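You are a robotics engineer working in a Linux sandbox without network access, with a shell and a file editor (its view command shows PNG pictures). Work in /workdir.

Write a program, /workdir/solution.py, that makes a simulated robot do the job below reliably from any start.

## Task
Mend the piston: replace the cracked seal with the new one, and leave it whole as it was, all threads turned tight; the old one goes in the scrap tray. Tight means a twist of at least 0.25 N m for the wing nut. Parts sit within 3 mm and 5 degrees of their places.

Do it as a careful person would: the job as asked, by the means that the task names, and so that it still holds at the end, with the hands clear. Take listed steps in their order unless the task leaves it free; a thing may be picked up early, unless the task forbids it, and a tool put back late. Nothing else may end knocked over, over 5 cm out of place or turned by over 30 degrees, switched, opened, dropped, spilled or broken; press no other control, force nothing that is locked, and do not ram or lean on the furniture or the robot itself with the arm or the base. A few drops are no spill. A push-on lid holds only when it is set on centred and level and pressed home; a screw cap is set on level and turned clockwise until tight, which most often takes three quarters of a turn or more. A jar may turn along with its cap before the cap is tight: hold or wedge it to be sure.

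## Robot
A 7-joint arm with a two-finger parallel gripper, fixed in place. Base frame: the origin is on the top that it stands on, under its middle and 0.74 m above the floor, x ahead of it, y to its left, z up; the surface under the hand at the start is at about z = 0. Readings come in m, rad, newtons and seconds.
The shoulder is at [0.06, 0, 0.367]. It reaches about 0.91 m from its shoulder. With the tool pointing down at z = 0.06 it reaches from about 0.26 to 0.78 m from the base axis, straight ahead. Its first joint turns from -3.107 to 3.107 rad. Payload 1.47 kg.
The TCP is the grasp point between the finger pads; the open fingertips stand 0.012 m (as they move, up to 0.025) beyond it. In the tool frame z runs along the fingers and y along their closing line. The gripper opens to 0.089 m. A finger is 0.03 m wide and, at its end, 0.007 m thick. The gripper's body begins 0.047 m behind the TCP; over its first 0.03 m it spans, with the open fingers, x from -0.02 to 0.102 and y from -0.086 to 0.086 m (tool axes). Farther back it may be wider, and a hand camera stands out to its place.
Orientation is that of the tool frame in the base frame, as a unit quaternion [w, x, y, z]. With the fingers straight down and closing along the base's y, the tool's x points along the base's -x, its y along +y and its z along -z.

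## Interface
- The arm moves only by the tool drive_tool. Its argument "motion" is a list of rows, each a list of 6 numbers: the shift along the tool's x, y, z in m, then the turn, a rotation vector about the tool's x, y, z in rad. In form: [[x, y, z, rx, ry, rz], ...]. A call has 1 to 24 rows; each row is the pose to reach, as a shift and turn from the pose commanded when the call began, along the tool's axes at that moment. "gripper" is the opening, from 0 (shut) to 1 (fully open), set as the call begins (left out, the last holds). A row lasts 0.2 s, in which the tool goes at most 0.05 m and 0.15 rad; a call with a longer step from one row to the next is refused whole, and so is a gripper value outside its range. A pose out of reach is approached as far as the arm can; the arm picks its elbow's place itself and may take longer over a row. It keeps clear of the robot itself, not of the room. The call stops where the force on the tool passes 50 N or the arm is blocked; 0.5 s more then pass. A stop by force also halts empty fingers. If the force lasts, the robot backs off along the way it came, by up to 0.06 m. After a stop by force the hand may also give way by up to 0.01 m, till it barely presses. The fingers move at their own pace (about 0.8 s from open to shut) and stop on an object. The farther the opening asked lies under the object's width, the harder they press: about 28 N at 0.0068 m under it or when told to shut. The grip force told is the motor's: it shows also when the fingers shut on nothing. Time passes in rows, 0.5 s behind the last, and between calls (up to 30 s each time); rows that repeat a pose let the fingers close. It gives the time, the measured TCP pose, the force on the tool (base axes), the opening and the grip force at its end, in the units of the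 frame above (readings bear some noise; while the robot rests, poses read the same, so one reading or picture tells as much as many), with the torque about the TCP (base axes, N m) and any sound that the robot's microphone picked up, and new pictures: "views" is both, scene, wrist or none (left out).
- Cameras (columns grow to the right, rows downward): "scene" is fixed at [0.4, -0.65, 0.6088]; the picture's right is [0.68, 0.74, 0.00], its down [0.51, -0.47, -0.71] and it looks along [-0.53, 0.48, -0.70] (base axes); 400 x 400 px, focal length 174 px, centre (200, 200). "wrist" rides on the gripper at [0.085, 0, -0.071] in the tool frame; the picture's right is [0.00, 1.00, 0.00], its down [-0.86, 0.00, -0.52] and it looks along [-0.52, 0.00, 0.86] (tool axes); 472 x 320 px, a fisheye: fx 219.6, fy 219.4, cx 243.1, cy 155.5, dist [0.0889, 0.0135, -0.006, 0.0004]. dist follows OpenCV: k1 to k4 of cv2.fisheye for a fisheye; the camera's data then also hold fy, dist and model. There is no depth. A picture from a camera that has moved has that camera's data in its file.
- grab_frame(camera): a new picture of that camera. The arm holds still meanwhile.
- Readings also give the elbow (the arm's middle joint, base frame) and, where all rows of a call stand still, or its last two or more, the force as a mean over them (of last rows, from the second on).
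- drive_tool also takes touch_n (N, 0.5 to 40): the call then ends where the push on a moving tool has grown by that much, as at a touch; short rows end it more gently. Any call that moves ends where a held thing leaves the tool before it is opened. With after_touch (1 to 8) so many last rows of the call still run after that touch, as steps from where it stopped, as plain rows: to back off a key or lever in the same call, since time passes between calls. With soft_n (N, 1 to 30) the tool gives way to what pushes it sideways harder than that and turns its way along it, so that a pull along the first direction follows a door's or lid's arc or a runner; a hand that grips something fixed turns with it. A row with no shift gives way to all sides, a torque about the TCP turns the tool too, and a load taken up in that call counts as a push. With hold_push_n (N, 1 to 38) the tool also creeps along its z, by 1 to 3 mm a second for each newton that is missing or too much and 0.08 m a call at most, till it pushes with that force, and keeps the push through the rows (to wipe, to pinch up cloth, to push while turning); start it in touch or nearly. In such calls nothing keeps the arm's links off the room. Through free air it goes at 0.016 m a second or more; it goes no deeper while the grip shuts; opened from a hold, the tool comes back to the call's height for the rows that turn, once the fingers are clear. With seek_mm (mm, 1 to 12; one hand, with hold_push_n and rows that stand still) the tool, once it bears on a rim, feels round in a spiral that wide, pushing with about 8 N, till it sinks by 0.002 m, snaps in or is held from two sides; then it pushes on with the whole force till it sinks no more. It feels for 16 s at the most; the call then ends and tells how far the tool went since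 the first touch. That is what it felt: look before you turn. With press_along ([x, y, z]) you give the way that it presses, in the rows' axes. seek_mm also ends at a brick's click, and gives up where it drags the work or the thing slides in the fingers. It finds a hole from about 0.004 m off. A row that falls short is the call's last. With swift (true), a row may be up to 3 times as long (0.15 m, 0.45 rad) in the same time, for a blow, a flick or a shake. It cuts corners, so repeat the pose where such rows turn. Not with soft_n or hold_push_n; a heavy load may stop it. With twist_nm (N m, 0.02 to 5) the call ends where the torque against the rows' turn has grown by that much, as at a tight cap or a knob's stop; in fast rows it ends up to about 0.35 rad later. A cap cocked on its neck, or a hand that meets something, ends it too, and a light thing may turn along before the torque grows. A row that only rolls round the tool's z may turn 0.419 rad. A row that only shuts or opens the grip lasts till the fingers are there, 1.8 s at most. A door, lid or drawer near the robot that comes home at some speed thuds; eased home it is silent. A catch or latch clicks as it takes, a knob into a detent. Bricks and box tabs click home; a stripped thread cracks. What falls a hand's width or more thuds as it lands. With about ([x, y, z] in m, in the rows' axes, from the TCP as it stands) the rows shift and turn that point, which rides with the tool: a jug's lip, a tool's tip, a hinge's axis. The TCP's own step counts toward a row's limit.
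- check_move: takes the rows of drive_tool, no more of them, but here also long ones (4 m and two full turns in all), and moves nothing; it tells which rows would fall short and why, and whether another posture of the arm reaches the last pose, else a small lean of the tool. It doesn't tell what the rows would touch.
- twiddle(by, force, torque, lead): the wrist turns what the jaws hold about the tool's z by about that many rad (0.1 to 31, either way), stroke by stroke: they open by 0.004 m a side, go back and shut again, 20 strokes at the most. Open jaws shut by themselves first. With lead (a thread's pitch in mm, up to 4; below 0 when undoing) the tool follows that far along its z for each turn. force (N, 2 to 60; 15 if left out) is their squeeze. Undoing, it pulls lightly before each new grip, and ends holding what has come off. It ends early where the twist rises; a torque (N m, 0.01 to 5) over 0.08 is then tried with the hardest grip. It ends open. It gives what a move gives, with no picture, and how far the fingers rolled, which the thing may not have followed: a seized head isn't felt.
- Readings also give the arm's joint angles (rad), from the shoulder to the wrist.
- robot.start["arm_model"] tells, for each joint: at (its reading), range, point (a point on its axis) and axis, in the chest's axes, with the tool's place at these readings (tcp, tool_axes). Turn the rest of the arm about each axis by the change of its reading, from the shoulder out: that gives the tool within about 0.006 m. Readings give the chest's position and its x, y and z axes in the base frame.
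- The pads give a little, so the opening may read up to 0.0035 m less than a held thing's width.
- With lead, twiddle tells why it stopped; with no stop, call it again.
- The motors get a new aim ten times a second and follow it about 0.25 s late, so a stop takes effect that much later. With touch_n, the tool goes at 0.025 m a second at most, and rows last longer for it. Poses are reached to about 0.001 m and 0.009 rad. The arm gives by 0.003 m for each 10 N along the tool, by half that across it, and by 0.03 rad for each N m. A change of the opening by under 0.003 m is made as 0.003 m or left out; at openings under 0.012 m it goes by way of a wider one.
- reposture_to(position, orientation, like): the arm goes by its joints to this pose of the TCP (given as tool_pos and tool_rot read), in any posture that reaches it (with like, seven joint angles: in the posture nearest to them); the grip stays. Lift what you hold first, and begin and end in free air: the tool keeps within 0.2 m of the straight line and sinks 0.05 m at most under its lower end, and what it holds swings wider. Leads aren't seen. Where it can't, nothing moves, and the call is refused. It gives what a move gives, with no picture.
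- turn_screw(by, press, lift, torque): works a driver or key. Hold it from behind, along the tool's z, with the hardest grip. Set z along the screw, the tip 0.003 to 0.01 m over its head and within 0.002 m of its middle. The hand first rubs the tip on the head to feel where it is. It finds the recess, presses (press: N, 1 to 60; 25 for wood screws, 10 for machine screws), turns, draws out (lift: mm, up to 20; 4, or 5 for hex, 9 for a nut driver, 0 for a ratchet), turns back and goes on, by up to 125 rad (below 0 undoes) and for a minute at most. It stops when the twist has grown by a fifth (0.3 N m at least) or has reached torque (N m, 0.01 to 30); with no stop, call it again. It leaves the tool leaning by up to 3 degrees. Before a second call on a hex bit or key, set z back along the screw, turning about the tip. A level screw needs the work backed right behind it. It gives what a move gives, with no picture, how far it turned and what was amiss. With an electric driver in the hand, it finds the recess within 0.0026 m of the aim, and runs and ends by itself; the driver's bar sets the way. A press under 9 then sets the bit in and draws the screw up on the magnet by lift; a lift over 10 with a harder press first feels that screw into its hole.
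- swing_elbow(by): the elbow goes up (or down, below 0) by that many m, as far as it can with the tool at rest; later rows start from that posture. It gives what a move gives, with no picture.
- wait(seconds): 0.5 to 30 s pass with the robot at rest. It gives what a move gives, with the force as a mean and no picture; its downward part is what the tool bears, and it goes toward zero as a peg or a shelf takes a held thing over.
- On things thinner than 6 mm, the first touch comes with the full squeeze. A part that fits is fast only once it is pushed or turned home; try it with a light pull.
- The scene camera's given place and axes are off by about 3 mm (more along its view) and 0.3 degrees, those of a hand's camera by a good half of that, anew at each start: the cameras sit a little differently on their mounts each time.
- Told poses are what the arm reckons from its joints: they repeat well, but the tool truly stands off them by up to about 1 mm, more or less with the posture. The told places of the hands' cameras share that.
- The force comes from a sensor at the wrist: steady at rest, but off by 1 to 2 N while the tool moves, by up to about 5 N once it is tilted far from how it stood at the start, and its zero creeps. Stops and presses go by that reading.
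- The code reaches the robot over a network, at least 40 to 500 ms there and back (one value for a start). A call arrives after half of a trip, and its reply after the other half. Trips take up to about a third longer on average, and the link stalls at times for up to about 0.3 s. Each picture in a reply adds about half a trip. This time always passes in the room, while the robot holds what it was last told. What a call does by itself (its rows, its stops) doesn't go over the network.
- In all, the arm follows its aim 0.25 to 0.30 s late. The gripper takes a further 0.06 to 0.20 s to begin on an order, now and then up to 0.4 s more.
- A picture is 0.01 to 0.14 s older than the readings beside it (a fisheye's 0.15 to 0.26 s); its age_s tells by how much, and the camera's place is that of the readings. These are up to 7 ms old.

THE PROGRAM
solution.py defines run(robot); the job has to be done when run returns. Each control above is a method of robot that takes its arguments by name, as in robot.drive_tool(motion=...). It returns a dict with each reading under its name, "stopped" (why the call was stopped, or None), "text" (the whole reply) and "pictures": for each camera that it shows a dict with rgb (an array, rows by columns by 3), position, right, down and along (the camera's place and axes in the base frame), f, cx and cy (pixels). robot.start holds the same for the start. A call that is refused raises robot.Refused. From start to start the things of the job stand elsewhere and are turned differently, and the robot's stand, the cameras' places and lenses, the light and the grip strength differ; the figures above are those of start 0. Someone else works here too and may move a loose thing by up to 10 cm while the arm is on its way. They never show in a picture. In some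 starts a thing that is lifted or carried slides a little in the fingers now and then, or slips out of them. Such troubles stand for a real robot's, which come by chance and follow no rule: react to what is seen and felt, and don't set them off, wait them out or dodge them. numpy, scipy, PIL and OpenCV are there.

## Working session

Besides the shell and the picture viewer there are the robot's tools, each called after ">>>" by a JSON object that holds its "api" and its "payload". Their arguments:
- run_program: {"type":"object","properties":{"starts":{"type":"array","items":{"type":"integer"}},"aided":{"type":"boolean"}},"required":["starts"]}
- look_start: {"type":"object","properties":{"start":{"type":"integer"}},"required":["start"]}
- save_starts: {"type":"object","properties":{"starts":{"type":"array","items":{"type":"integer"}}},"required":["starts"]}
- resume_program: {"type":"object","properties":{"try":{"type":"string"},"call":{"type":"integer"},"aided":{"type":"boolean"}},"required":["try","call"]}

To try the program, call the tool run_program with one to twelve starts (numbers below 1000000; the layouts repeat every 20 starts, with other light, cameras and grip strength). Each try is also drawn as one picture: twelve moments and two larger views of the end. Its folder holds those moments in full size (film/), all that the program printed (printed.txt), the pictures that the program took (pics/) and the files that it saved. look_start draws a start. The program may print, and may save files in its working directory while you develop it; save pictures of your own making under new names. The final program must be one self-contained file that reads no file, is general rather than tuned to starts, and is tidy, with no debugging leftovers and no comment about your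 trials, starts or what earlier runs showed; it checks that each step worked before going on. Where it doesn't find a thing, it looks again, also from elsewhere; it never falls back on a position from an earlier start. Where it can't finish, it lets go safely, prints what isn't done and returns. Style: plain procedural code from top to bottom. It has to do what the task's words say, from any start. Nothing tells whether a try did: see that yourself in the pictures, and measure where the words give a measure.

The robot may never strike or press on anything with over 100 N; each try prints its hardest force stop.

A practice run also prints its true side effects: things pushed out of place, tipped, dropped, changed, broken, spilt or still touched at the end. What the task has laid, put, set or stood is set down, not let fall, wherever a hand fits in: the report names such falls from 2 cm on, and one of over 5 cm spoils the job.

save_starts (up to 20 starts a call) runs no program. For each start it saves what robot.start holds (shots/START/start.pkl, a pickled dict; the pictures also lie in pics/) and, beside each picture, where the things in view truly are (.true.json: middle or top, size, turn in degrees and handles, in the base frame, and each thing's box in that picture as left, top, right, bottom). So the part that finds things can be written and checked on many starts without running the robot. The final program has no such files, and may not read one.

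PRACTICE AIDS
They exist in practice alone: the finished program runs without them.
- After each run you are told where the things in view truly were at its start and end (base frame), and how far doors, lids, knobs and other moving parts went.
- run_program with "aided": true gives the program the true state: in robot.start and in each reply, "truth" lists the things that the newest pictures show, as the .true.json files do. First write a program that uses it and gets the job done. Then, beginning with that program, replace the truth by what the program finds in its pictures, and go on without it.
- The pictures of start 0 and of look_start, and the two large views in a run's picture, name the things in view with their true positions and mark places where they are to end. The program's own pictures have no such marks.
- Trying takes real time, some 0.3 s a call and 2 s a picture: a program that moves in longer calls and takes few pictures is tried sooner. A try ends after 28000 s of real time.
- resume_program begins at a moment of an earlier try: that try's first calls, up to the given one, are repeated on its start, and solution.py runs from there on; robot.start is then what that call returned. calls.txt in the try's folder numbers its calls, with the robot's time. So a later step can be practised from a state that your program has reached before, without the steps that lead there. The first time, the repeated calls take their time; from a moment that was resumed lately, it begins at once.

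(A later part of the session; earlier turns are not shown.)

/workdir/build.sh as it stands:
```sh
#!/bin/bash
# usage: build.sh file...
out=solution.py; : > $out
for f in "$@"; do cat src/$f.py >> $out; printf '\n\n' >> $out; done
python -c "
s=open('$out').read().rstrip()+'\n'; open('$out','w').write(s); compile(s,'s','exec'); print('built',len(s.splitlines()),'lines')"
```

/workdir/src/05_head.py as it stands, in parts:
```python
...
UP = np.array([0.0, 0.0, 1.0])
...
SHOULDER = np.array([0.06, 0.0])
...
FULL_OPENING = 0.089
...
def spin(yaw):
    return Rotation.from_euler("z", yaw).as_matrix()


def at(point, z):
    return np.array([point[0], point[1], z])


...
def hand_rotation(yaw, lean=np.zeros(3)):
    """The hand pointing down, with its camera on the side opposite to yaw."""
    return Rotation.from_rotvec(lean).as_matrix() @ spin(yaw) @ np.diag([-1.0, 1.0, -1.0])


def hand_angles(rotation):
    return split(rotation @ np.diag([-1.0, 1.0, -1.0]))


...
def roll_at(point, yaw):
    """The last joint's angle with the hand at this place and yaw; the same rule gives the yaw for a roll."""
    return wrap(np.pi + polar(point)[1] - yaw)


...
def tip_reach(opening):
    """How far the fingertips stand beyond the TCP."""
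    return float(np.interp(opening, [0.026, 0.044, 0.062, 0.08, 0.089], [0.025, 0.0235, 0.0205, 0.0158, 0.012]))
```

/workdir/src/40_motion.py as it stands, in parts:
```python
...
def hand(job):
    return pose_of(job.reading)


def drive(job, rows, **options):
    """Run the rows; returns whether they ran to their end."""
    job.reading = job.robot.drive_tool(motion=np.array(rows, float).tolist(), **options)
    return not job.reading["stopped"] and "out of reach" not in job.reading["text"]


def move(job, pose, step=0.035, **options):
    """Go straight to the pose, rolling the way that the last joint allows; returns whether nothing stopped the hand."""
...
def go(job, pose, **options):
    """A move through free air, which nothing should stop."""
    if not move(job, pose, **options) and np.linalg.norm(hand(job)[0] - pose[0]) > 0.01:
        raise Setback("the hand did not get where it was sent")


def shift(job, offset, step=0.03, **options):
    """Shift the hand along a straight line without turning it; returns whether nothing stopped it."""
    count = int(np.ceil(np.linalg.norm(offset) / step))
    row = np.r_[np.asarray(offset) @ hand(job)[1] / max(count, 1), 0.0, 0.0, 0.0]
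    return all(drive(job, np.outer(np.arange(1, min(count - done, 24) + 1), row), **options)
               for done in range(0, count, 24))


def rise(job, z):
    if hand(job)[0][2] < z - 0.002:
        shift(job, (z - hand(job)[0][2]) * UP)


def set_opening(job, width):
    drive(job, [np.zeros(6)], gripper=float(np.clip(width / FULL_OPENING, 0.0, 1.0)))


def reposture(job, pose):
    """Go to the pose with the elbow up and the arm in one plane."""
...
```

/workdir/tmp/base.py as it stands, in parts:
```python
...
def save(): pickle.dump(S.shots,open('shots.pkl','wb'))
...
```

>>> {"api": "resume_program", "payload": {"try": "runs/018_start29", "call": 271, "aided": true}}

```text
start 29: the program ran to its end; ended at 682 s after 53 calls; force stops 0; side effects: none; picture: runs/019_start29/film.png
truly, at the start (base frame, m): seal middle [0.274, -0.403, 0.009], turned -117.0 degrees; spreader middle [0.106, -0.389, 0.082], turned 135.0 degrees; valve weight middle [0.106, -0.389, 0.104], turned 135.0 degrees; wing nut middle [0.106, -0.389, 0.125], turned 135.0 degrees; cracked seal middle [0.106, -0.389, 0.074], turned 135.0 degrees; scrap tray top [0.338, -0.538, 0.004], turned 151.0 degrees
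truly, at the end (base frame, m): piston body middle [0.106, -0.389, 0.059], turned 135.0 degrees; seal middle [0.106, -0.388, 0.075], turned -133.0 degrees; spreader middle [0.105, -0.389, 0.083], turned -165.0 degrees; valve weight middle [0.106, -0.389, 0.104], turned -150.0 degrees; wing nut middle [0.13, -0.301, 0.009], turned 76.0 degrees; cracked seal middle [0.335, -0.539, 0.013], turned 106.0 degrees; scrap tray top [0.338, -0.538, 0.004], turned 151.0 degrees; scrap tray middle [0.338, -0.538, 0.016], turned 151.0 degrees; frog middle [0.219, -0.106, 0.038], turned 147.0 degrees
 2.43 -0.06 -0.87  0.1 ] [-0.4, 0.8, 0.6]
   touch True [ 0.4714 -0.3605  0.0264] 49.8 [-0.2, 0.6, 1.2] [0.01, 0.12, -0.05] [-0.62  1.02 -0.11  2.26 -0.03 -1.    0.11]
60 True [ 0.4701 -0.3603  0.1107] [-0.61  0.87 -0.12  2.39 -0.02 -1.17  0.1 ] [-0.4, 0.8, 0.3]
   touch True [ 0.4705 -0.3602  0.0244] 60.3 [-0.4, 0.3, 0.6] [-0.01, 0.07, -0.02] [-0.62  1.18 -0.1   2.18  0.01 -1.26  0.11]
68 True [ 0.4706 -0.36    0.1106] [-0.61  1.   -0.12  2.33  0.01 -1.36  0.11] [0.1, 0.8, 0.6]
   touch True [ 0.4707 -0.3611  0.0228] 68.0 [-0.1, 0.1, 1.0] [0.01, 0.13, -0.01] [-0.62  1.3  -0.1   2.09  0.03 -1.43  0.12]
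76 True [ 0.4697 -0.3606  0.1101] [-0.6   1.13 -0.12  2.24  0.04 -1.54  0.11] [0.1, 0.4, 0.3]
   touch True [ 0.4706 -0.3602  0.054 ] 75.9 [-0.2, 0.2, 0.5] [0.02, 0.13, -0.03] [-0.61  1.32 -0.1   2.08  0.06 -1.57  0.11]
84 True [ 0.4706 -0.3605  0.1099] [-0.2   1.36 -0.49  2.15  0.3  -1.62  0.56] [-0.3, 0.0, 0.2]
   touch True [ 0.4708 -0.3601  0.1026] 83.8 [0.0, 0.2, 0.2] [-0.01, 0.11, -0.06] [-0.21  1.39 -0.48  2.13  0.31 -1.62  0.56]
0 True [ 0.47 -0.36  0.11] [-1.24  0.67  0.56  1.91 -0.52  0.72  0.34] [-0.1, 0.2, 0.4]
   touch True [ 0.47   -0.3598  0.023 ] 0.1 [0.4, 0.7, 1.2] [-0.06, 0.06, -0.01] [-1.16  0.86  0.44  1.85 -0.64  0.58  0.42]
-30 True [ 0.4704 -0.3601  0.1107] [-1.    1.05  0.48  1.14 -0.37  1.57  0.2 ] [0.5, 0.5, 0.6]
   touch True [ 0.4702 -0.3596  0.0274] 30.0 [0.3, 0.7, 1.0] [-0.07, -0.01, 0.05] [-0.98  1.22  0.45  1.09 -0.41  1.46  0.2 ]
-38 True [ 0.4701 -0.3595  0.1094] [-0.88  1.27  0.43  0.74 -0.35  1.86  0.14] [0.1, 0.8, 0.2]
   touch True [ 0.4702 -0.3606  0.0277] 38.3 [0.1, 0.5, 0.6] [-0.09, -0.05, 0.05] [-0.83  1.49  0.38  0.53 -0.35  1.82  0.09]
-46 False [ 0.4701 -0.3599  0.1097] [-0.83  1.34  0.38  0.58 -0.32  1.95  0.1 ] [0.4, 0.6, 1.1]
: row 1 (row 1: the arm is stretched; short by 0.001 m and 0.105 rad)
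joints allow a turn about the tool's z of: [3.142, -3.142]
chest position: [-0.0001, -0.0002, 0.3669]
chest axes: [[1.0, 0.0, 0.0], [0.0, 1.0, 0.0], [0.0, 0.0, 1.0]]
hardest press of base, trunk or arm so far: 72 N
stops so far: 2
-54 False [ 0.4702 -0.36    0.1097] [-0.81  1.39  0.37  0.49 -0.31  1.99  0.09] [0.2, 0.7, 0.4]
an: row 1 (row 1: the arm is stretched; short by 0.0 m and 0.122 rad)
joints allow a turn about the tool's z of: [2.967, -3.142]
chest position: [-0.0001, -0.0002, 0.3669]
chest axes: [[1.0, 0.0, 0.0], [0.0, 1.0, 0.0], [0.0, 0.0, 1.0]]
hardest press of base, trunk or arm so far: 72 N
stops so far: 2
```

```bash
cd /workdir; head -12 runs/019_start29/printed.txt; cat runs/019_start29/calls.txt | tail -56 | cut -c1-260 | sed -n 14,32p; ls runs/019_start29/pics | head -30; python - <<'E'
from PIL import Image
import glob
fs=sorted(glob.glob('/workdir/runs/019_start29/pics/*scene.png'))
print(fs)
ims=[Image.open(f).crop((90,110,330,350)).resize((480,480),Image.BICUBIC) for f in fs[-10:]]
M=Image.new('RGB',(480*3,480*2))
for k,i in enumerate([ims[j] for j in (2,4,5,6,8,9)]): M.paste(i,((k%3)*480,(k//3)*480))
M.save('/workdir/tmp/a.png')
E
```

```text
0 True [ 0.4701 -0.36    0.1107] [-0.81  0.57  0.09  1.93 -0.07  0.64  0.05] [0.3, 0.6, 0.6]
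   touch True [ 0.4698 -0.3605  0.023 ] 0.4 [-0.1, 0.9, 0.6] [-0.14, 0.03, -0.01] [-0.8   0.78  0.08  1.88 -0.11  0.48  0.08]
30 True [ 0.4707 -0.3602  0.1104] [-0.69  0.52 -0.06  2.35 -0.14 -0.25  0.13] [0.2, 0.9, 0.2]
   touch True [ 0.4701 -0.3608  0.0276] 29.9 [-0.1, 0.8, 0.7] [-0.08, 0.06, -0.05] [-0.67  0.79 -0.08  2.25 -0.12 -0.42  0.13]
50 True [ 0.4696 -0.3602  0.1098] [-0.62  0.72 -0.12  2.43 -0.06 -0.87  0.1 ] [-0.4, 0.8, 0.6]
   touch True [ 0.4714 -0.3605  0.0264] 49.8 [-0.2, 0.6, 1.2] [0.01, 0.12, -0.05] [-0.62  1.02 -0.11  2.26 -0.03 -1.    0.11]
60 True [ 0.4701 -0.3603  0.1107] [-0.61  0.87 -0.12  2.39 -0.02 -1.17  0.1 ] [-0.4, 0.8, 0.3]
   touch True [ 0.4705 -0.3602  0.0244] 60.3 [-0.4, 0.3, 0.6] [-0.01, 0.07, -0.02] [-0.62  1.18 -0.1   2.18  0.01 -1.26  0.11]
68 True [ 0.4706 -0.36    0.1106] [-0.61  1.   -0.12  2.33  0.01 -1.36  0.11] [0.1, 0.8, 0.6]
   touch True [ 0.4707 -0.3611  0.0228] 68.0 [-0.1, 0.1, 1.0] [0.01, 0.13, -0.01] [-0.62  1.3  -0.1   2.09  0.03 -1.43  0.12]
76 True [ 0.4697 -0.3606  0.1101] [-0.6   1.13 -0.12  2.24  0.04 -1.54  0.11] [0.1, 0.4, 0.3]
   touch True [ 0.4706 -0.3602  0.054 ] 75.9 [-0.2, 0.2, 0.5] [0.02, 0.13, -0.03] [-0.61  1.32 -0.1   2.08  0.06 -1.57  0.11]
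282 576.1 s drive_tool
283 577.5 s drive_tool
284 578.8 s drive_tool
285 584.3 s drive_tool
286 588.9 s drive_tool
287 589.8 s drive_tool
288 591.2 s drive_tool
289 592.3 s drive_tool
290 597.8 s drive_tool
291 602.8 s drive_tool
292 603.7 s drive_tool
293 605.1 s drive_tool
294 606.0 s drive_tool
295 611.4 s drive_tool
296 616.5 s drive_tool
297 617.4 s drive_tool
298 618.8 s drive_tool
299 619.9 s drive_tool
300 625.4 s drive_tool
320_scene.json
320_scene.png
320_wrist.json
320_wrist.png
325_scene.json
325_scene.png
325_wrist.json
325_wrist.png
330_scene.json
330_scene.png
330_wrist.json
330_wrist.png
335_scene.json
335_scene.png
335_wrist.json
335_wrist.png
340_scene.json
340_scene.png
340_wrist.json
340_wrist.png
345_scene.json
345_scene.png
345_wrist.json
345_wrist.png
349_scene.json
349_scene.png
349_wrist.json
349_wrist.png
354_scene.json
354_scene.png
['/workdir/runs/019_start29/pics/320_scene.png', '/workdir/runs/019_start29/pics/325_scene.png', '/workdir/runs/019_start29/pics/330_scene.png', '/workdir/runs/019_start29/pics/335_scene.png', '/workdir/runs/019_start29/pics/340_scene.png', '/workdir/runs/019_start29/pics/345_scene.png', '/workdir/runs/019_start29/pics/349_scene.png', '/workdir/runs/019_start29/pics/354_scene.png', '/workdir/runs/019_start29/pics/359_scene.png', '/workdir/runs/019_start29/pics/364_scene.png']
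```

View /workdir/tmp/a.png

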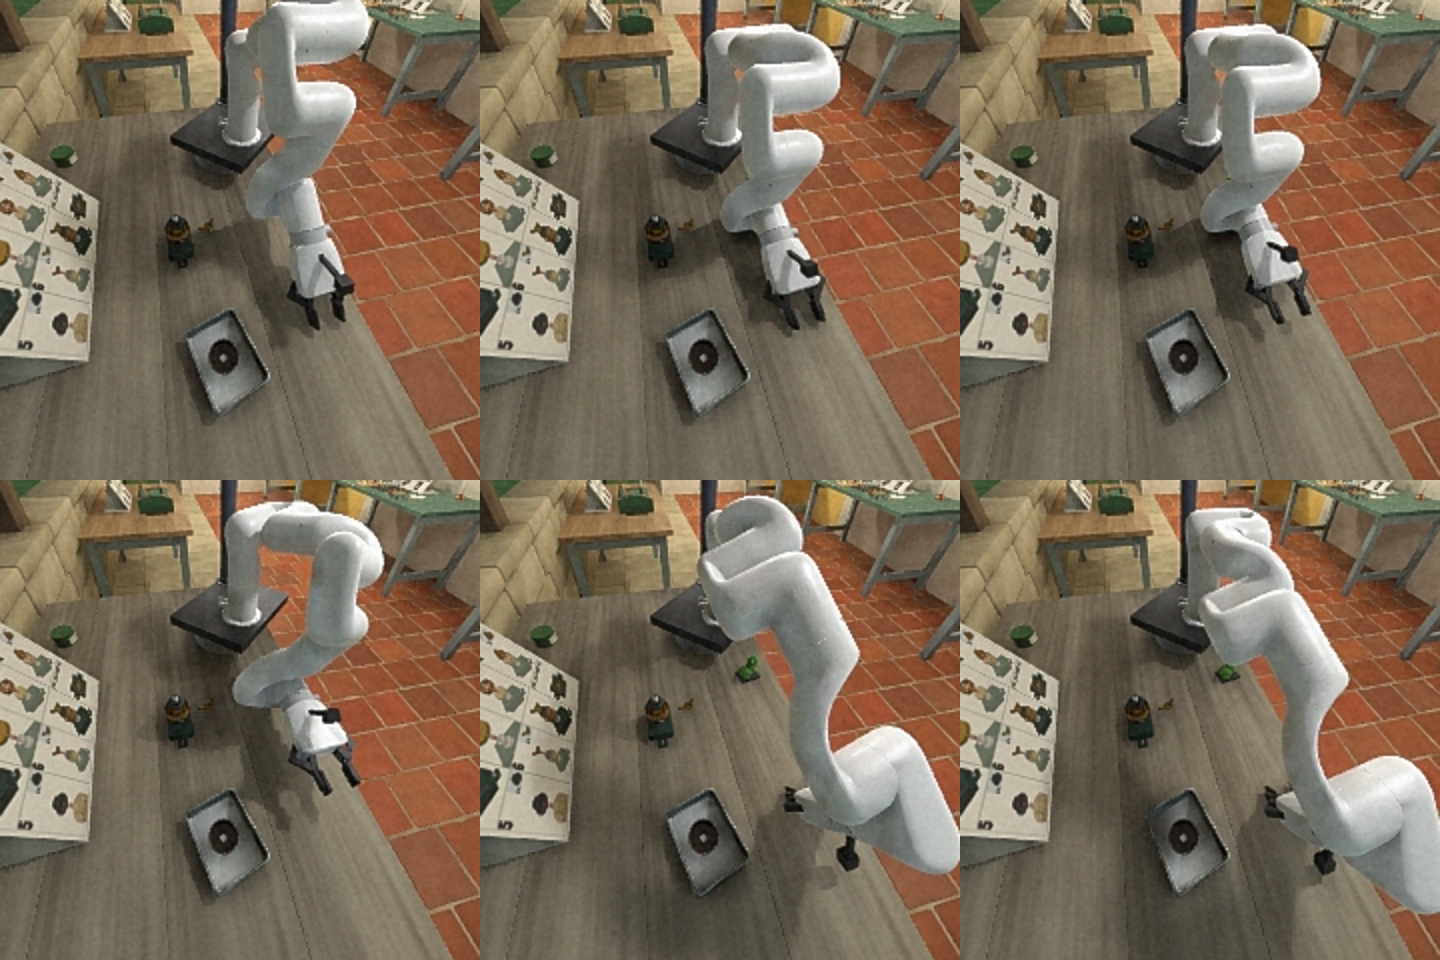

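```bash
cd /workdir; cat > src/81_try.py <<'E'
def run(robot):
    job = SimpleNamespace(robot=robot, reading=robot.start, covered=None)
    rise(job, 0.25)
    first = True
    for r in (0.30, 0.36, 0.42, 0.48):
        spot = at(SHOULDER + r * np.array([np.cos(-0.8), np.sin(-0.8)]), 0.0)
        for roll in (-2.6, -2.1, -1.6, -1.1, 1.1, 1.6, 2.1, 2.6):
            yaw = roll_at(spot, roll)
            go(job, (at(spot, 0.2), hand_rotation(yaw)), gripper=0.05 / FULL_OPENING)
            j = job.reading["joint angles"]
            if abs(j[2]) > 0.3 or abs(j[4]) > 0.5:
                reposture(job, hand(job))
            out = []
            for p in (1.05, -0.66):
                R = hand_rotation(yaw, p * spin(yaw)[:, 1])
                ok = move(job, (at(spot, 0.2), R))
                row = [[*(-0.175 * UP @ hand(job)[1]), 0, 0, 0]]
                c = robot.check_move(motion=np.array(row).tolist())
                if first: print({k: v for k, v in c.items() if k != "pictures"}); first = False
                out.append(f"{p} {ok} {np.round(job.reading['joint angles'], 1).tolist()} {c['text'][:70]!r}")
            print(r, roll, *out)
            go(job, (at(spot, 0.2), hand_rotation(yaw)))
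E
./build.sh 05_head 10_shapes 20_fit 30_find 35_room 40_motion 81_try
```

```text
built 699 lines
```

>>> {"api": "resume_program", "payload": {"try": "runs/018_start29", "call": 271, "aided": true}}

```text
start 29: the program ran to its end; ended at 879 s after 200 calls; force stops 0; side effects: none; picture: runs/020_start29/film.png
truly, at the start (base frame, m): seal middle [0.274, -0.403, 0.009], turned -117.0 degrees; spreader middle [0.106, -0.389, 0.082], turned 135.0 degrees; valve weight middle [0.106, -0.389, 0.104], turned 135.0 degrees; wing nut middle [0.106, -0.389, 0.125], turned 135.0 degrees; cracked seal middle [0.106, -0.389, 0.074], turned 135.0 degrees; scrap tray top [0.338, -0.538, 0.004], turned 151.0 degrees
truly, at the end (base frame, m): seal middle [0.106, -0.388, 0.075], turned -133.0 degrees; valve weight middle [0.106, -0.389, 0.104], turned -150.0 degrees; wing nut middle [0.13, -0.301, 0.009], turned 76.0 degrees; cracked seal middle [0.335, -0.539, 0.013], turned 106.0 degrees; scrap tray top [0.338, -0.538, 0.004], turned 151.0 degrees; scrap tray middle [0.338, -0.538, 0.016], turned 151.0 degrees; frog middle [0.219, -0.106, 0.038], turned 147.0 degrees
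each'
0.42 -2.6 1.05 True [-1.0, 0.8, 0.0, 1.4, 0.3, 1.9, -2.8] 'every row is in reach' -0.66 True [-0.9, -0.1, 0.2, 2.6, -1.6, 0.3, -1.1] 'every row is in reach'
0.42 -2.1 1.05 True [-1.1, 0.6, -0.0, 1.7, 0.6, 1.7, -2.7] 'every row is in reach' -0.66 True [-0.6, 0.0, 0.0, 2.5, -1.1, 0.7, -1.0] 'every row is in reach'
0.42 -1.6 1.05 True [-1.1, 0.4, -0.1, 2.1, 0.9, 1.4, -2.6] 'every row is in reach' -0.66 True [-0.5, 0.2, 0.0, 2.3, -0.8, 1.0, -0.8] 'every row is in reach'
0.42 -1.1 1.05 True [-1.0, 0.2, -0.3, 2.5, 1.4, 1.2, -2.6] 'every row is in reach' -0.66 True [-0.5, 0.3, -0.0, 2.0, -0.5, 1.3, -0.6] 'every row is in reach'
0.42 1.1 1.05 True [-0.4, 0.2, 0.0, 2.5, -1.3, 1.1, 2.6] 'every row is in reach' -0.66 True [-0.9, 0.3, -0.1, 2.0, 0.5, 1.3, 0.6] 'every row is in reach'
0.42 1.6 1.05 True [-0.3, 0.4, -0.1, 2.1, -0.9, 1.4, 2.6] 'every row is in reach' -0.66 True [-0.9, 0.2, -0.2, 2.3, 0.8, 1.1, 0.8] 'every row is in reach'
0.42 2.1 1.05 True [-0.4, 0.6, -0.1, 1.7, -0.6, 1.7, 2.6] 'every row is in reach' -0.66 True [-0.8, 0.0, -0.3, 2.5, 1.1, 0.7, 1.0] 'every row is in reach'
0.42 2.6 1.05 True [-0.5, 0.8, -0.1, 1.4, -0.3, 1.9, 2.8] 'every row is in reach' -0.66 True [-0.6, -0.1, -0.3, 2.6, 1.6, 0.3, 1.1] 'every row is in reach'
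0.48 -2.6 1.05 True [-1.1, 1.1, 0.3, 0.9, 0.2, 2.1, -2.7] 'every row is in reach' -0.66 True [-0.8, 0.1, -0.0, 2.5, -1.5, 0.3, -1.2] 'every row is in reach'
0.48 -2.1 1.05 True [-1.3, 0.8, 0.2, 1.4, 0.5, 1.7, -2.5] 'every row is in reach' -0.66 True [-0.6, 0.2, -0.0, 2.3, -1.1, 0.7, -1.0] 'every row is in reach'
0.48 -1.6 1.05 True [-1.3, 0.6, 0.1, 1.9, 0.9, 1.4, -2.5] 'every row is in reach' -0.66 True [-0.5, 0.3, -0.1, 2.1, -0.7, 1.0, -0.9] 'every row is in reach'
0.48 -1.1 1.05 True [-1.3, 0.3, 0.1, 2.3, 1.3, 1.1, -2.5] 'every row is in reach' -0.66 True [-0.5, 0.5, -0.1, 1.8, -0.5, 1.3, -0.7] 'every row is in reach'
0.48 1.1 1.05 True [-0.1, 0.3, -0.4, 2.3, -1.3, 1.0, 2.5] 'every row is in reach' -0.66 True [-0.9, 0.5, -0.2, 1.8, 0.6, 1.4, 0.6] 'every row is in reach'
0.48 1.6 1.05 True [-0.3, 0.6, -0.2, 1.9, -0.9, 1.4, 2.5] 'every row is in reach' -0.66 True [-1.1, 0.3, 0.1, 2.1, 0.7, 1.0, 0.9] 'every row is in reach'
0.48 2.1 1.05 True [-0.3, 0.8, -0.2, 1.4, -0.5, 1.7, 2.5] 'every row is in reach' -0.66 True [-1.0, 0.2, 0.0, 2.3, 1.1, 0.7, 1.0] 'every row is in reach'
0.48 2.6 1.05 True [-0.5, 1.1, -0.2, 0.9, -0.3, 2.1, 2.7] 'every row is in reach' -0.66 True [-0.9, 0.1, 0.1, 2.5, 1.5, 0.3, 1.2] 'every row is in reach'
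```

```bash
cd /workdir; cat runs/020_start29/printed.txt | sed "s/The arm would get to every row's pose//; s/, /,/g" | cut -c1-260
```

```text
{'stopped': None,'text': 'every row is in reach','every row is in reach': '','truth': [{'name': 'piston body','centre': [0.106,-0.389,0.059],'size': [0.052,0.052,0.014],'yaw': 135.0,'tilt': 0,'foot_top_z': [0.052,0.066]},{'name': 'seal','centre': [0.106,-0.388
0.3 -2.6 1.05 True [-0.7,0.5,-0.3,2.0,0.4,1.7,-3.1] 'every row is in reach' -0.66 False [-1.1,-0.6,0.4,3.2,-0.6,0.2,-1.9] 'every row is in reach'
0.3 -2.1 1.05 True [-0.7,0.4,-0.5,2.2,0.6,1.6,-2.9] 'every row is in reach' -0.66 True [-0.9,-0.4,0.5,2.9,-0.8,0.6,-1.1] 'every row is in reach'
0.3 -1.6 1.05 True [-0.7,0.2,-0.7,2.5,0.9,1.5,-2.8] 'every row is in reach' -0.66 True [-0.7,-0.2,0.3,2.7,-0.7,1.0,-0.7] 'every row is in reach'
0.3 -1.1 1.05 True [-0.2,-0.3,-1.3,2.8,1.0,0.9,-2.5] 'every row is in reach' -0.66 True [-0.8,0.0,0.3,2.5,-0.5,1.2,-0.5] 'every row is in reach'
0.3 1.1 1.05 True [-1.5,-0.6,1.5,2.9,-0.7,0.7,2.3] 'every row is in reach' -0.66 True [-0.9,0.0,-0.2,2.5,0.5,1.2,0.5] 'every row is in reach'
0.3 1.6 1.05 True [-1.1,0.2,0.9,2.5,-0.9,1.5,2.8] 'every row is in reach' -0.66 True [-0.9,-0.2,-0.3,2.7,0.7,1.0,0.7] 'every row is in reach'
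0.3 2.1 1.05 True [-1.0,0.4,0.7,2.2,-0.7,1.7,3.0] 'every row is in reach' -0.66 True [-0.9,-0.4,-0.3,2.9,0.9,0.7,1.0] 'every row is in reach'
0.3 2.6 1.05 True [-0.9,0.5,0.3,2.0,-0.4,1.8,3.1] 'every row is in reach' -0.66 True [-0.3,-0.7,-1.3,3.2,-0.9,0.1,2.7] 'every row is in reach'
0.36 -2.6 1.05 True [-0.8,0.7,-0.3,1.7,0.4,1.9,-3.0] 'every row is in reach' -0.66 True [-1.0,-0.3,0.2,2.8,-1.6,0.3,-1.1] 'every row is in reach'
0.36 -2.1 1.05 True [-0.8,0.5,-0.4,2.0,0.7,1.7,-2.9] 'every row is in reach' -0.66 True [-0.6,-0.2,0.1,2.7,-1.1,0.7,-0.9] 'every row is in reach'
0.36 -1.6 1.05 True [-0.8,0.3,-0.5,2.3,1.0,1.5,-2.7] 'every row is in reach' -0.66 True [-0.5,0.0,0.0,2.5,-0.8,1.0,-0.7] 'every row is in reach'
0.36 -1.1 1.05 True [-0.4,0.1,-0.9,2.6,1.3,1.2,-2.7] 'every row is in reach' -0.66 True [-0.5,0.2,-0.1,2.3,-0.5,1.2,-0.5] 'every row is in reach'
0.36 1.1 1.05 True [-0.8,0.1,0.6,2.6,-1.3,1.2,2.6] 'every row is in reach' -0.66 True [-0.9,0.2,-0.2,2.2,0.5,1.3,0.5] 'every row is in reach'
0.36 1.6 1.05 True [-0.6,0.3,0.4,2.3,-0.9,1.5,2.7] 'every row is in reach' -0.66 True [-0.9,0.0,-0.2,2.5,0.8,1.0,0.7] 'every row is in reach'
0.36 2.1 1.05 True [-0.6,0.5,0.2,2.0,-0.6,1.7,2.8] 'every row is in reach' -0.66 True [-0.7,-0.2,-0.3,2.7,1.0,0.7,1.0] 'every row is in reach'
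0.36 2.6 1.05 True [-0.8,0.6,0.2,1.7,-0.4,1.8,3.0] 'every row is in reach' -0.66 True [-0.4,-0.3,-0.4,2.9,1.6,0.2,1.1] 'every row is in reach'
0.42 -2.6 1.05 True [-1.0,0.8,0.0,1.4,0.3,1.9,-2.8] 'every row is in reach' -0.66 True [-0.9,-0.1,0.2,2.6,-1.6,0.3,-1.1] 'every row is in reach'
0.42 -2.1 1.05 True [-1.1,0.6,-0.0,1.7,0.6,1.7,-2.7] 'every row is in reach' -0.66 True [-0.6,0.0,0.0,2.5,-1.1,0.7,-1.0] 'every row is in reach'
0.42 -1.6 1.05 True [-1.1,0.4,-0.1,2.1,0.9,1.4,-2.6] 'every row is in reach' -0.66 True [-0.5,0.2,0.0,2.3,-0.8,1.0,-0.8] 'every row is in reach'
0.42 -1.1 1.05 True [-1.0,0.2,-0.3,2.5,1.4,1.2,-2.6] 'every row is in reach' -0.66 True [-0.5,0.3,-0.0,2.0,-0.5,1.3,-0.6] 'every row is in reach'
0.42 1.1 1.05 True [-0.4,0.2,0.0,2.5,-1.3,1.1,2.6] 'every row is in reach' -0.66 True [-0.9,0.3,-0.1,2.0,0.5,1.3,0.6] 'every row is in reach'
0.42 1.6 1.05 True [-0.3,0.4,-0.1,2.1,-0.9,1.4,2.6] 'every row is in reach' -0.66 True [-0.9,0.2,-0.2,2.3,0.8,1.1,0.8] 'every row is in reach'
0.42 2.1 1.05 True [-0.4,0.6,-0.1,1.7,-0.6,1.7,2.6] 'every row is in reach' -0.66 True [-0.8,0.0,-0.3,2.5,1.1,0.7,1.0] 'every row is in reach'
0.42 2.6 1.05 True [-0.5,0.8,-0.1,1.4,-0.3,1.9,2.8] 'every row is in reach' -0.66 True [-0.6,-0.1,-0.3,2.6,1.6,0.3,1.1] 'every row is in reach'
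0.48 -2.6 1.05 True [-1.1,1.1,0.3,0.9,0.2,2.1,-2.7] 'every row is in reach' -0.66 True [-0.8,0.1,-0.0,2.5,-1.5,0.3,-1.2] 'every row is in reach'
0.48 -2.1 1.05 True [-1.3,0.8,0.2,1.4,0.5,1.7,-2.5] 'every row is in reach' -0.66 True [-0.6,0.2,-0.0,2.3,-1.1,0.7,-1.0] 'every row is in reach'
0.48 -1.6 1.05 True [-1.3,0.6,0.1,1.9,0.9,1.4,-2.5] 'every row is in reach' -0.66 True [-0.5,0.3,-0.1,2.1,-0.7,1.0,-0.9] 'every row is in reach'
0.48 -1.1 1.05 True [-1.3,0.3,0.1,2.3,1.3,1.1,-2.5] 'every row is in reach' -0.66 True [-0.5,0.5,-0.1,1.8,-0.5,1.3,-0.7] 'every row is in reach'
0.48 1.1 1.05 True [-0.1,0.3,-0.4,2.3,-1.3,1.0,2.5] 'every row is in reach' -0.66 True [-0.9,0.5,-0.2,1.8,0.6,1.4,0.6] 'every row is in reach'
0.48 1.6 1.05 True [-0.3,0.6,-0.2,1.9,-0.9,1.4,2.5] 'every row is in reach' -0.66 True [-1.1,0.3,0.1,2.1,0.7,1.0,0.9] 'every row is in reach'
0.48 2.1 1.05 True [-0.3,0.8,-0.2,1.4,-0.5,1.7,2.5] 'every row is in reach' -0.66 True [-1.0,0.2,0.0,2.3,1.1,0.7,1.0] 'every row is in reach'
0.48 2.6 1.05 True [-0.5,1.1,-0.2,0.9,-0.3,2.1,2.7] 'every row is in reach' -0.66 True [-0.9,0.1,0.1,2.5,1.5,0.3,1.2] 'every row is in reach'
```

```bash
cd /workdir; cat > src/81_try.py <<'E'
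def show(job, tag):
    drive(job, [np.zeros(6)], views="wrist")
    T = {t["name"]: t for t in job.reading["truth"] if "centre" in t}
    print(tag, np.round(hand(job)[0], 4), job.reading["opening"], job.reading["ft_force"], job.reading["moment"][2], [(T[n]["centre"], T[n]["yaw"], T[n]["tilt"]) for n in ("spreader", "cracked seal") if n in T])
    return T

def run(robot):
    job = SimpleNamespace(robot=robot, reading=robot.start)
    show(job, "start")
    shift(job, -0.012 * UP, step=0.001, touch_n=20); show(job, "press")
    drive(job, [[0, 0, 0, 0, 0, a] for a in (0.1, 0.2, 0.3, 0.4, 0.5)]); show(job, "twist")
    shift(job, 0.016 * UP, step=0.004); T = show(job, "lift")
    if T["cracked seal"]["centre"][2] < 0.011: return
    shift(job, -0.02 * UP, step=0.001, touch_n=3); T = show(job, "down")
    set_opening(job, 0.055); shift(job, 0.03 * UP)
    spot, yaw = at(T["cracked seal"]["centre"], 0.0), hand_angles(hand(job)[1])[0]
    R = hand_rotation(yaw, 0.17 * spin(yaw)[:, 0])
    pose = (spot - 0.0085 * spin(yaw)[:, 1] + 0.0155 * UP - tip_reach(0.041) * R[:, 2], R)
    go(job, (pose[0] + 0.025 * UP, R))
    print(move(job, pose, step=0.003, touch_n=4)); show(job, "astride")
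    set_opening(job, 0.034); show(job, "squeeze")
    set_opening(job, 0.055); T = show(job, "open")
    shift(job, 0.03 * UP)
    R = hand_rotation(yaw); spot = at(T["spreader"]["centre"], 0.0195 + tip_reach(0.024))
    go(job, (spot + 0.025 * UP, R), gripper=0.044 / FULL_OPENING); move(job, (spot, R), step=0.004, touch_n=4)
    set_opening(job, 0.0); shift(job, 0.016 * UP, step=0.004); T = show(job, "lift")
E
./build.sh 05_head 10_shapes 20_fit 30_find 35_room 40_motion 81_try
```

```text
built 703 lines
```

>>> {"api": "resume_program", "payload": {"try": "runs/014_start13", "call": 171, "aided": true}}

```text
start 13: the program ran to its end; ended at 425 s after 24 calls; force stops 0; side effects: pp spreader is still touched; picture: runs/021_start13/film.png
truly, at the start (base frame, m): seal middle [0.313, -0.444, 0.009], turned -3.0 degrees; spreader middle [0.177, -0.46, 0.082], turned 135.0 degrees; valve weight middle [0.177, -0.46, 0.104], turned 135.0 degrees; wing nut middle [0.177, -0.46, 0.125], turned 135.0 degrees; cracked seal middle [0.177, -0.46, 0.074], turned 135.0 degrees; scrap tray top [0.245, -0.674, 0.004], turned 130.0 degrees; frog middle [0.29, -0.177, 0.038], turned 147.0 degrees
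truly, at the end (base frame, m): piston body middle [0.177, -0.46, 0.059], turned 135.0 degrees; seal middle [0.313, -0.444, 0.009], turned -3.0 degrees; spreader middle [0.325, -0.545, 0.032], turned 118.0 degrees; valve weight middle [0.112, -0.348, 0.009], turned 131.0 degrees; wing nut middle [0.232, -0.365, 0.013], turned 117.0 degrees; cracked seal middle [0.325, -0.544, 0.009], turned 118.0 degrees; scrap tray top [0.245, -0.674, 0.004], turned 130.0 degrees; scrap tray middle [0.245, -0.674, 0.016], turned 130.0 degrees; frog middle [0.29, -0.177, 0.038], turned 147.0 degrees; leaflet middle [-0.015, -0.758, 0.133], turned 132.0 degrees
start [ 0.3242 -0.545   0.043 ] 0.0239 [0.2, 0.0, 0.1] 0.0 [([0.324, -0.545, 0.016], 150.0, 0), ([0.324, -0.545, 0.008], 150.0, 0)]
press [ 0.3248 -0.5465  0.0399] 0.0239 [-2.2, 5.5, 13.7] 0.02 [([0.324, -0.546, 0.016], 150.0, 0), ([0.324, -0.546, 0.008], 150.0, 0)]
twist [ 0.3282 -0.548   0.0397] 0.0239 [1.8, -0.4, 9.9] 0.11 [([0.328, -0.547, 0.016], 122.0, 0), ([0.328, -0.547, 0.008], 122.0, 0)]
lift [ 0.3241 -0.5452  0.0473] 0.0239 [0.4, -0.1, -1.4] -0.02 [([0.324, -0.544, 0.024], 122.0, 1), ([0.324, -0.544, 0.016], 122.0, 1)]
down [ 0.3243 -0.5451  0.0394] 0.0239 [0.6, -0.2, -0.3] 0.0 [([0.324, -0.544, 0.016], 122.0, 0), ([0.324, -0.544, 0.008], 122.0, 0)]
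True
astride [ 0.3365 -0.5434  0.0387] 0.0552 [0.2, 0.1, 0.1] -0.01 [([0.325, -0.545, 0.017], 120.0, 0), ([0.325, -0.545, 0.009], 120.0, 0)]
squeeze [ 0.3369 -0.5438  0.0396] 0.0379 [0.0, 0.4, 2.7] -0.01 [([0.326, -0.545, 0.02], 118.0, 10), ([0.323, -0.545, 0.009], 119.0, 0)]
open [ 0.3369 -0.544   0.0384] 0.0545 [0.2, 0.1, 0.1] -0.01 [([0.326, -0.545, 0.017], 117.0, 0), ([0.325, -0.545, 0.009], 118.0, 0)]
lift [ 0.3254 -0.5446  0.0598] 0.0239 [0.6, 0.0, -1.3] 0.0 [([0.325, -0.545, 0.032], 118.0, 0), ([0.325, -0.544, 0.009], 118.0, 0)]
```

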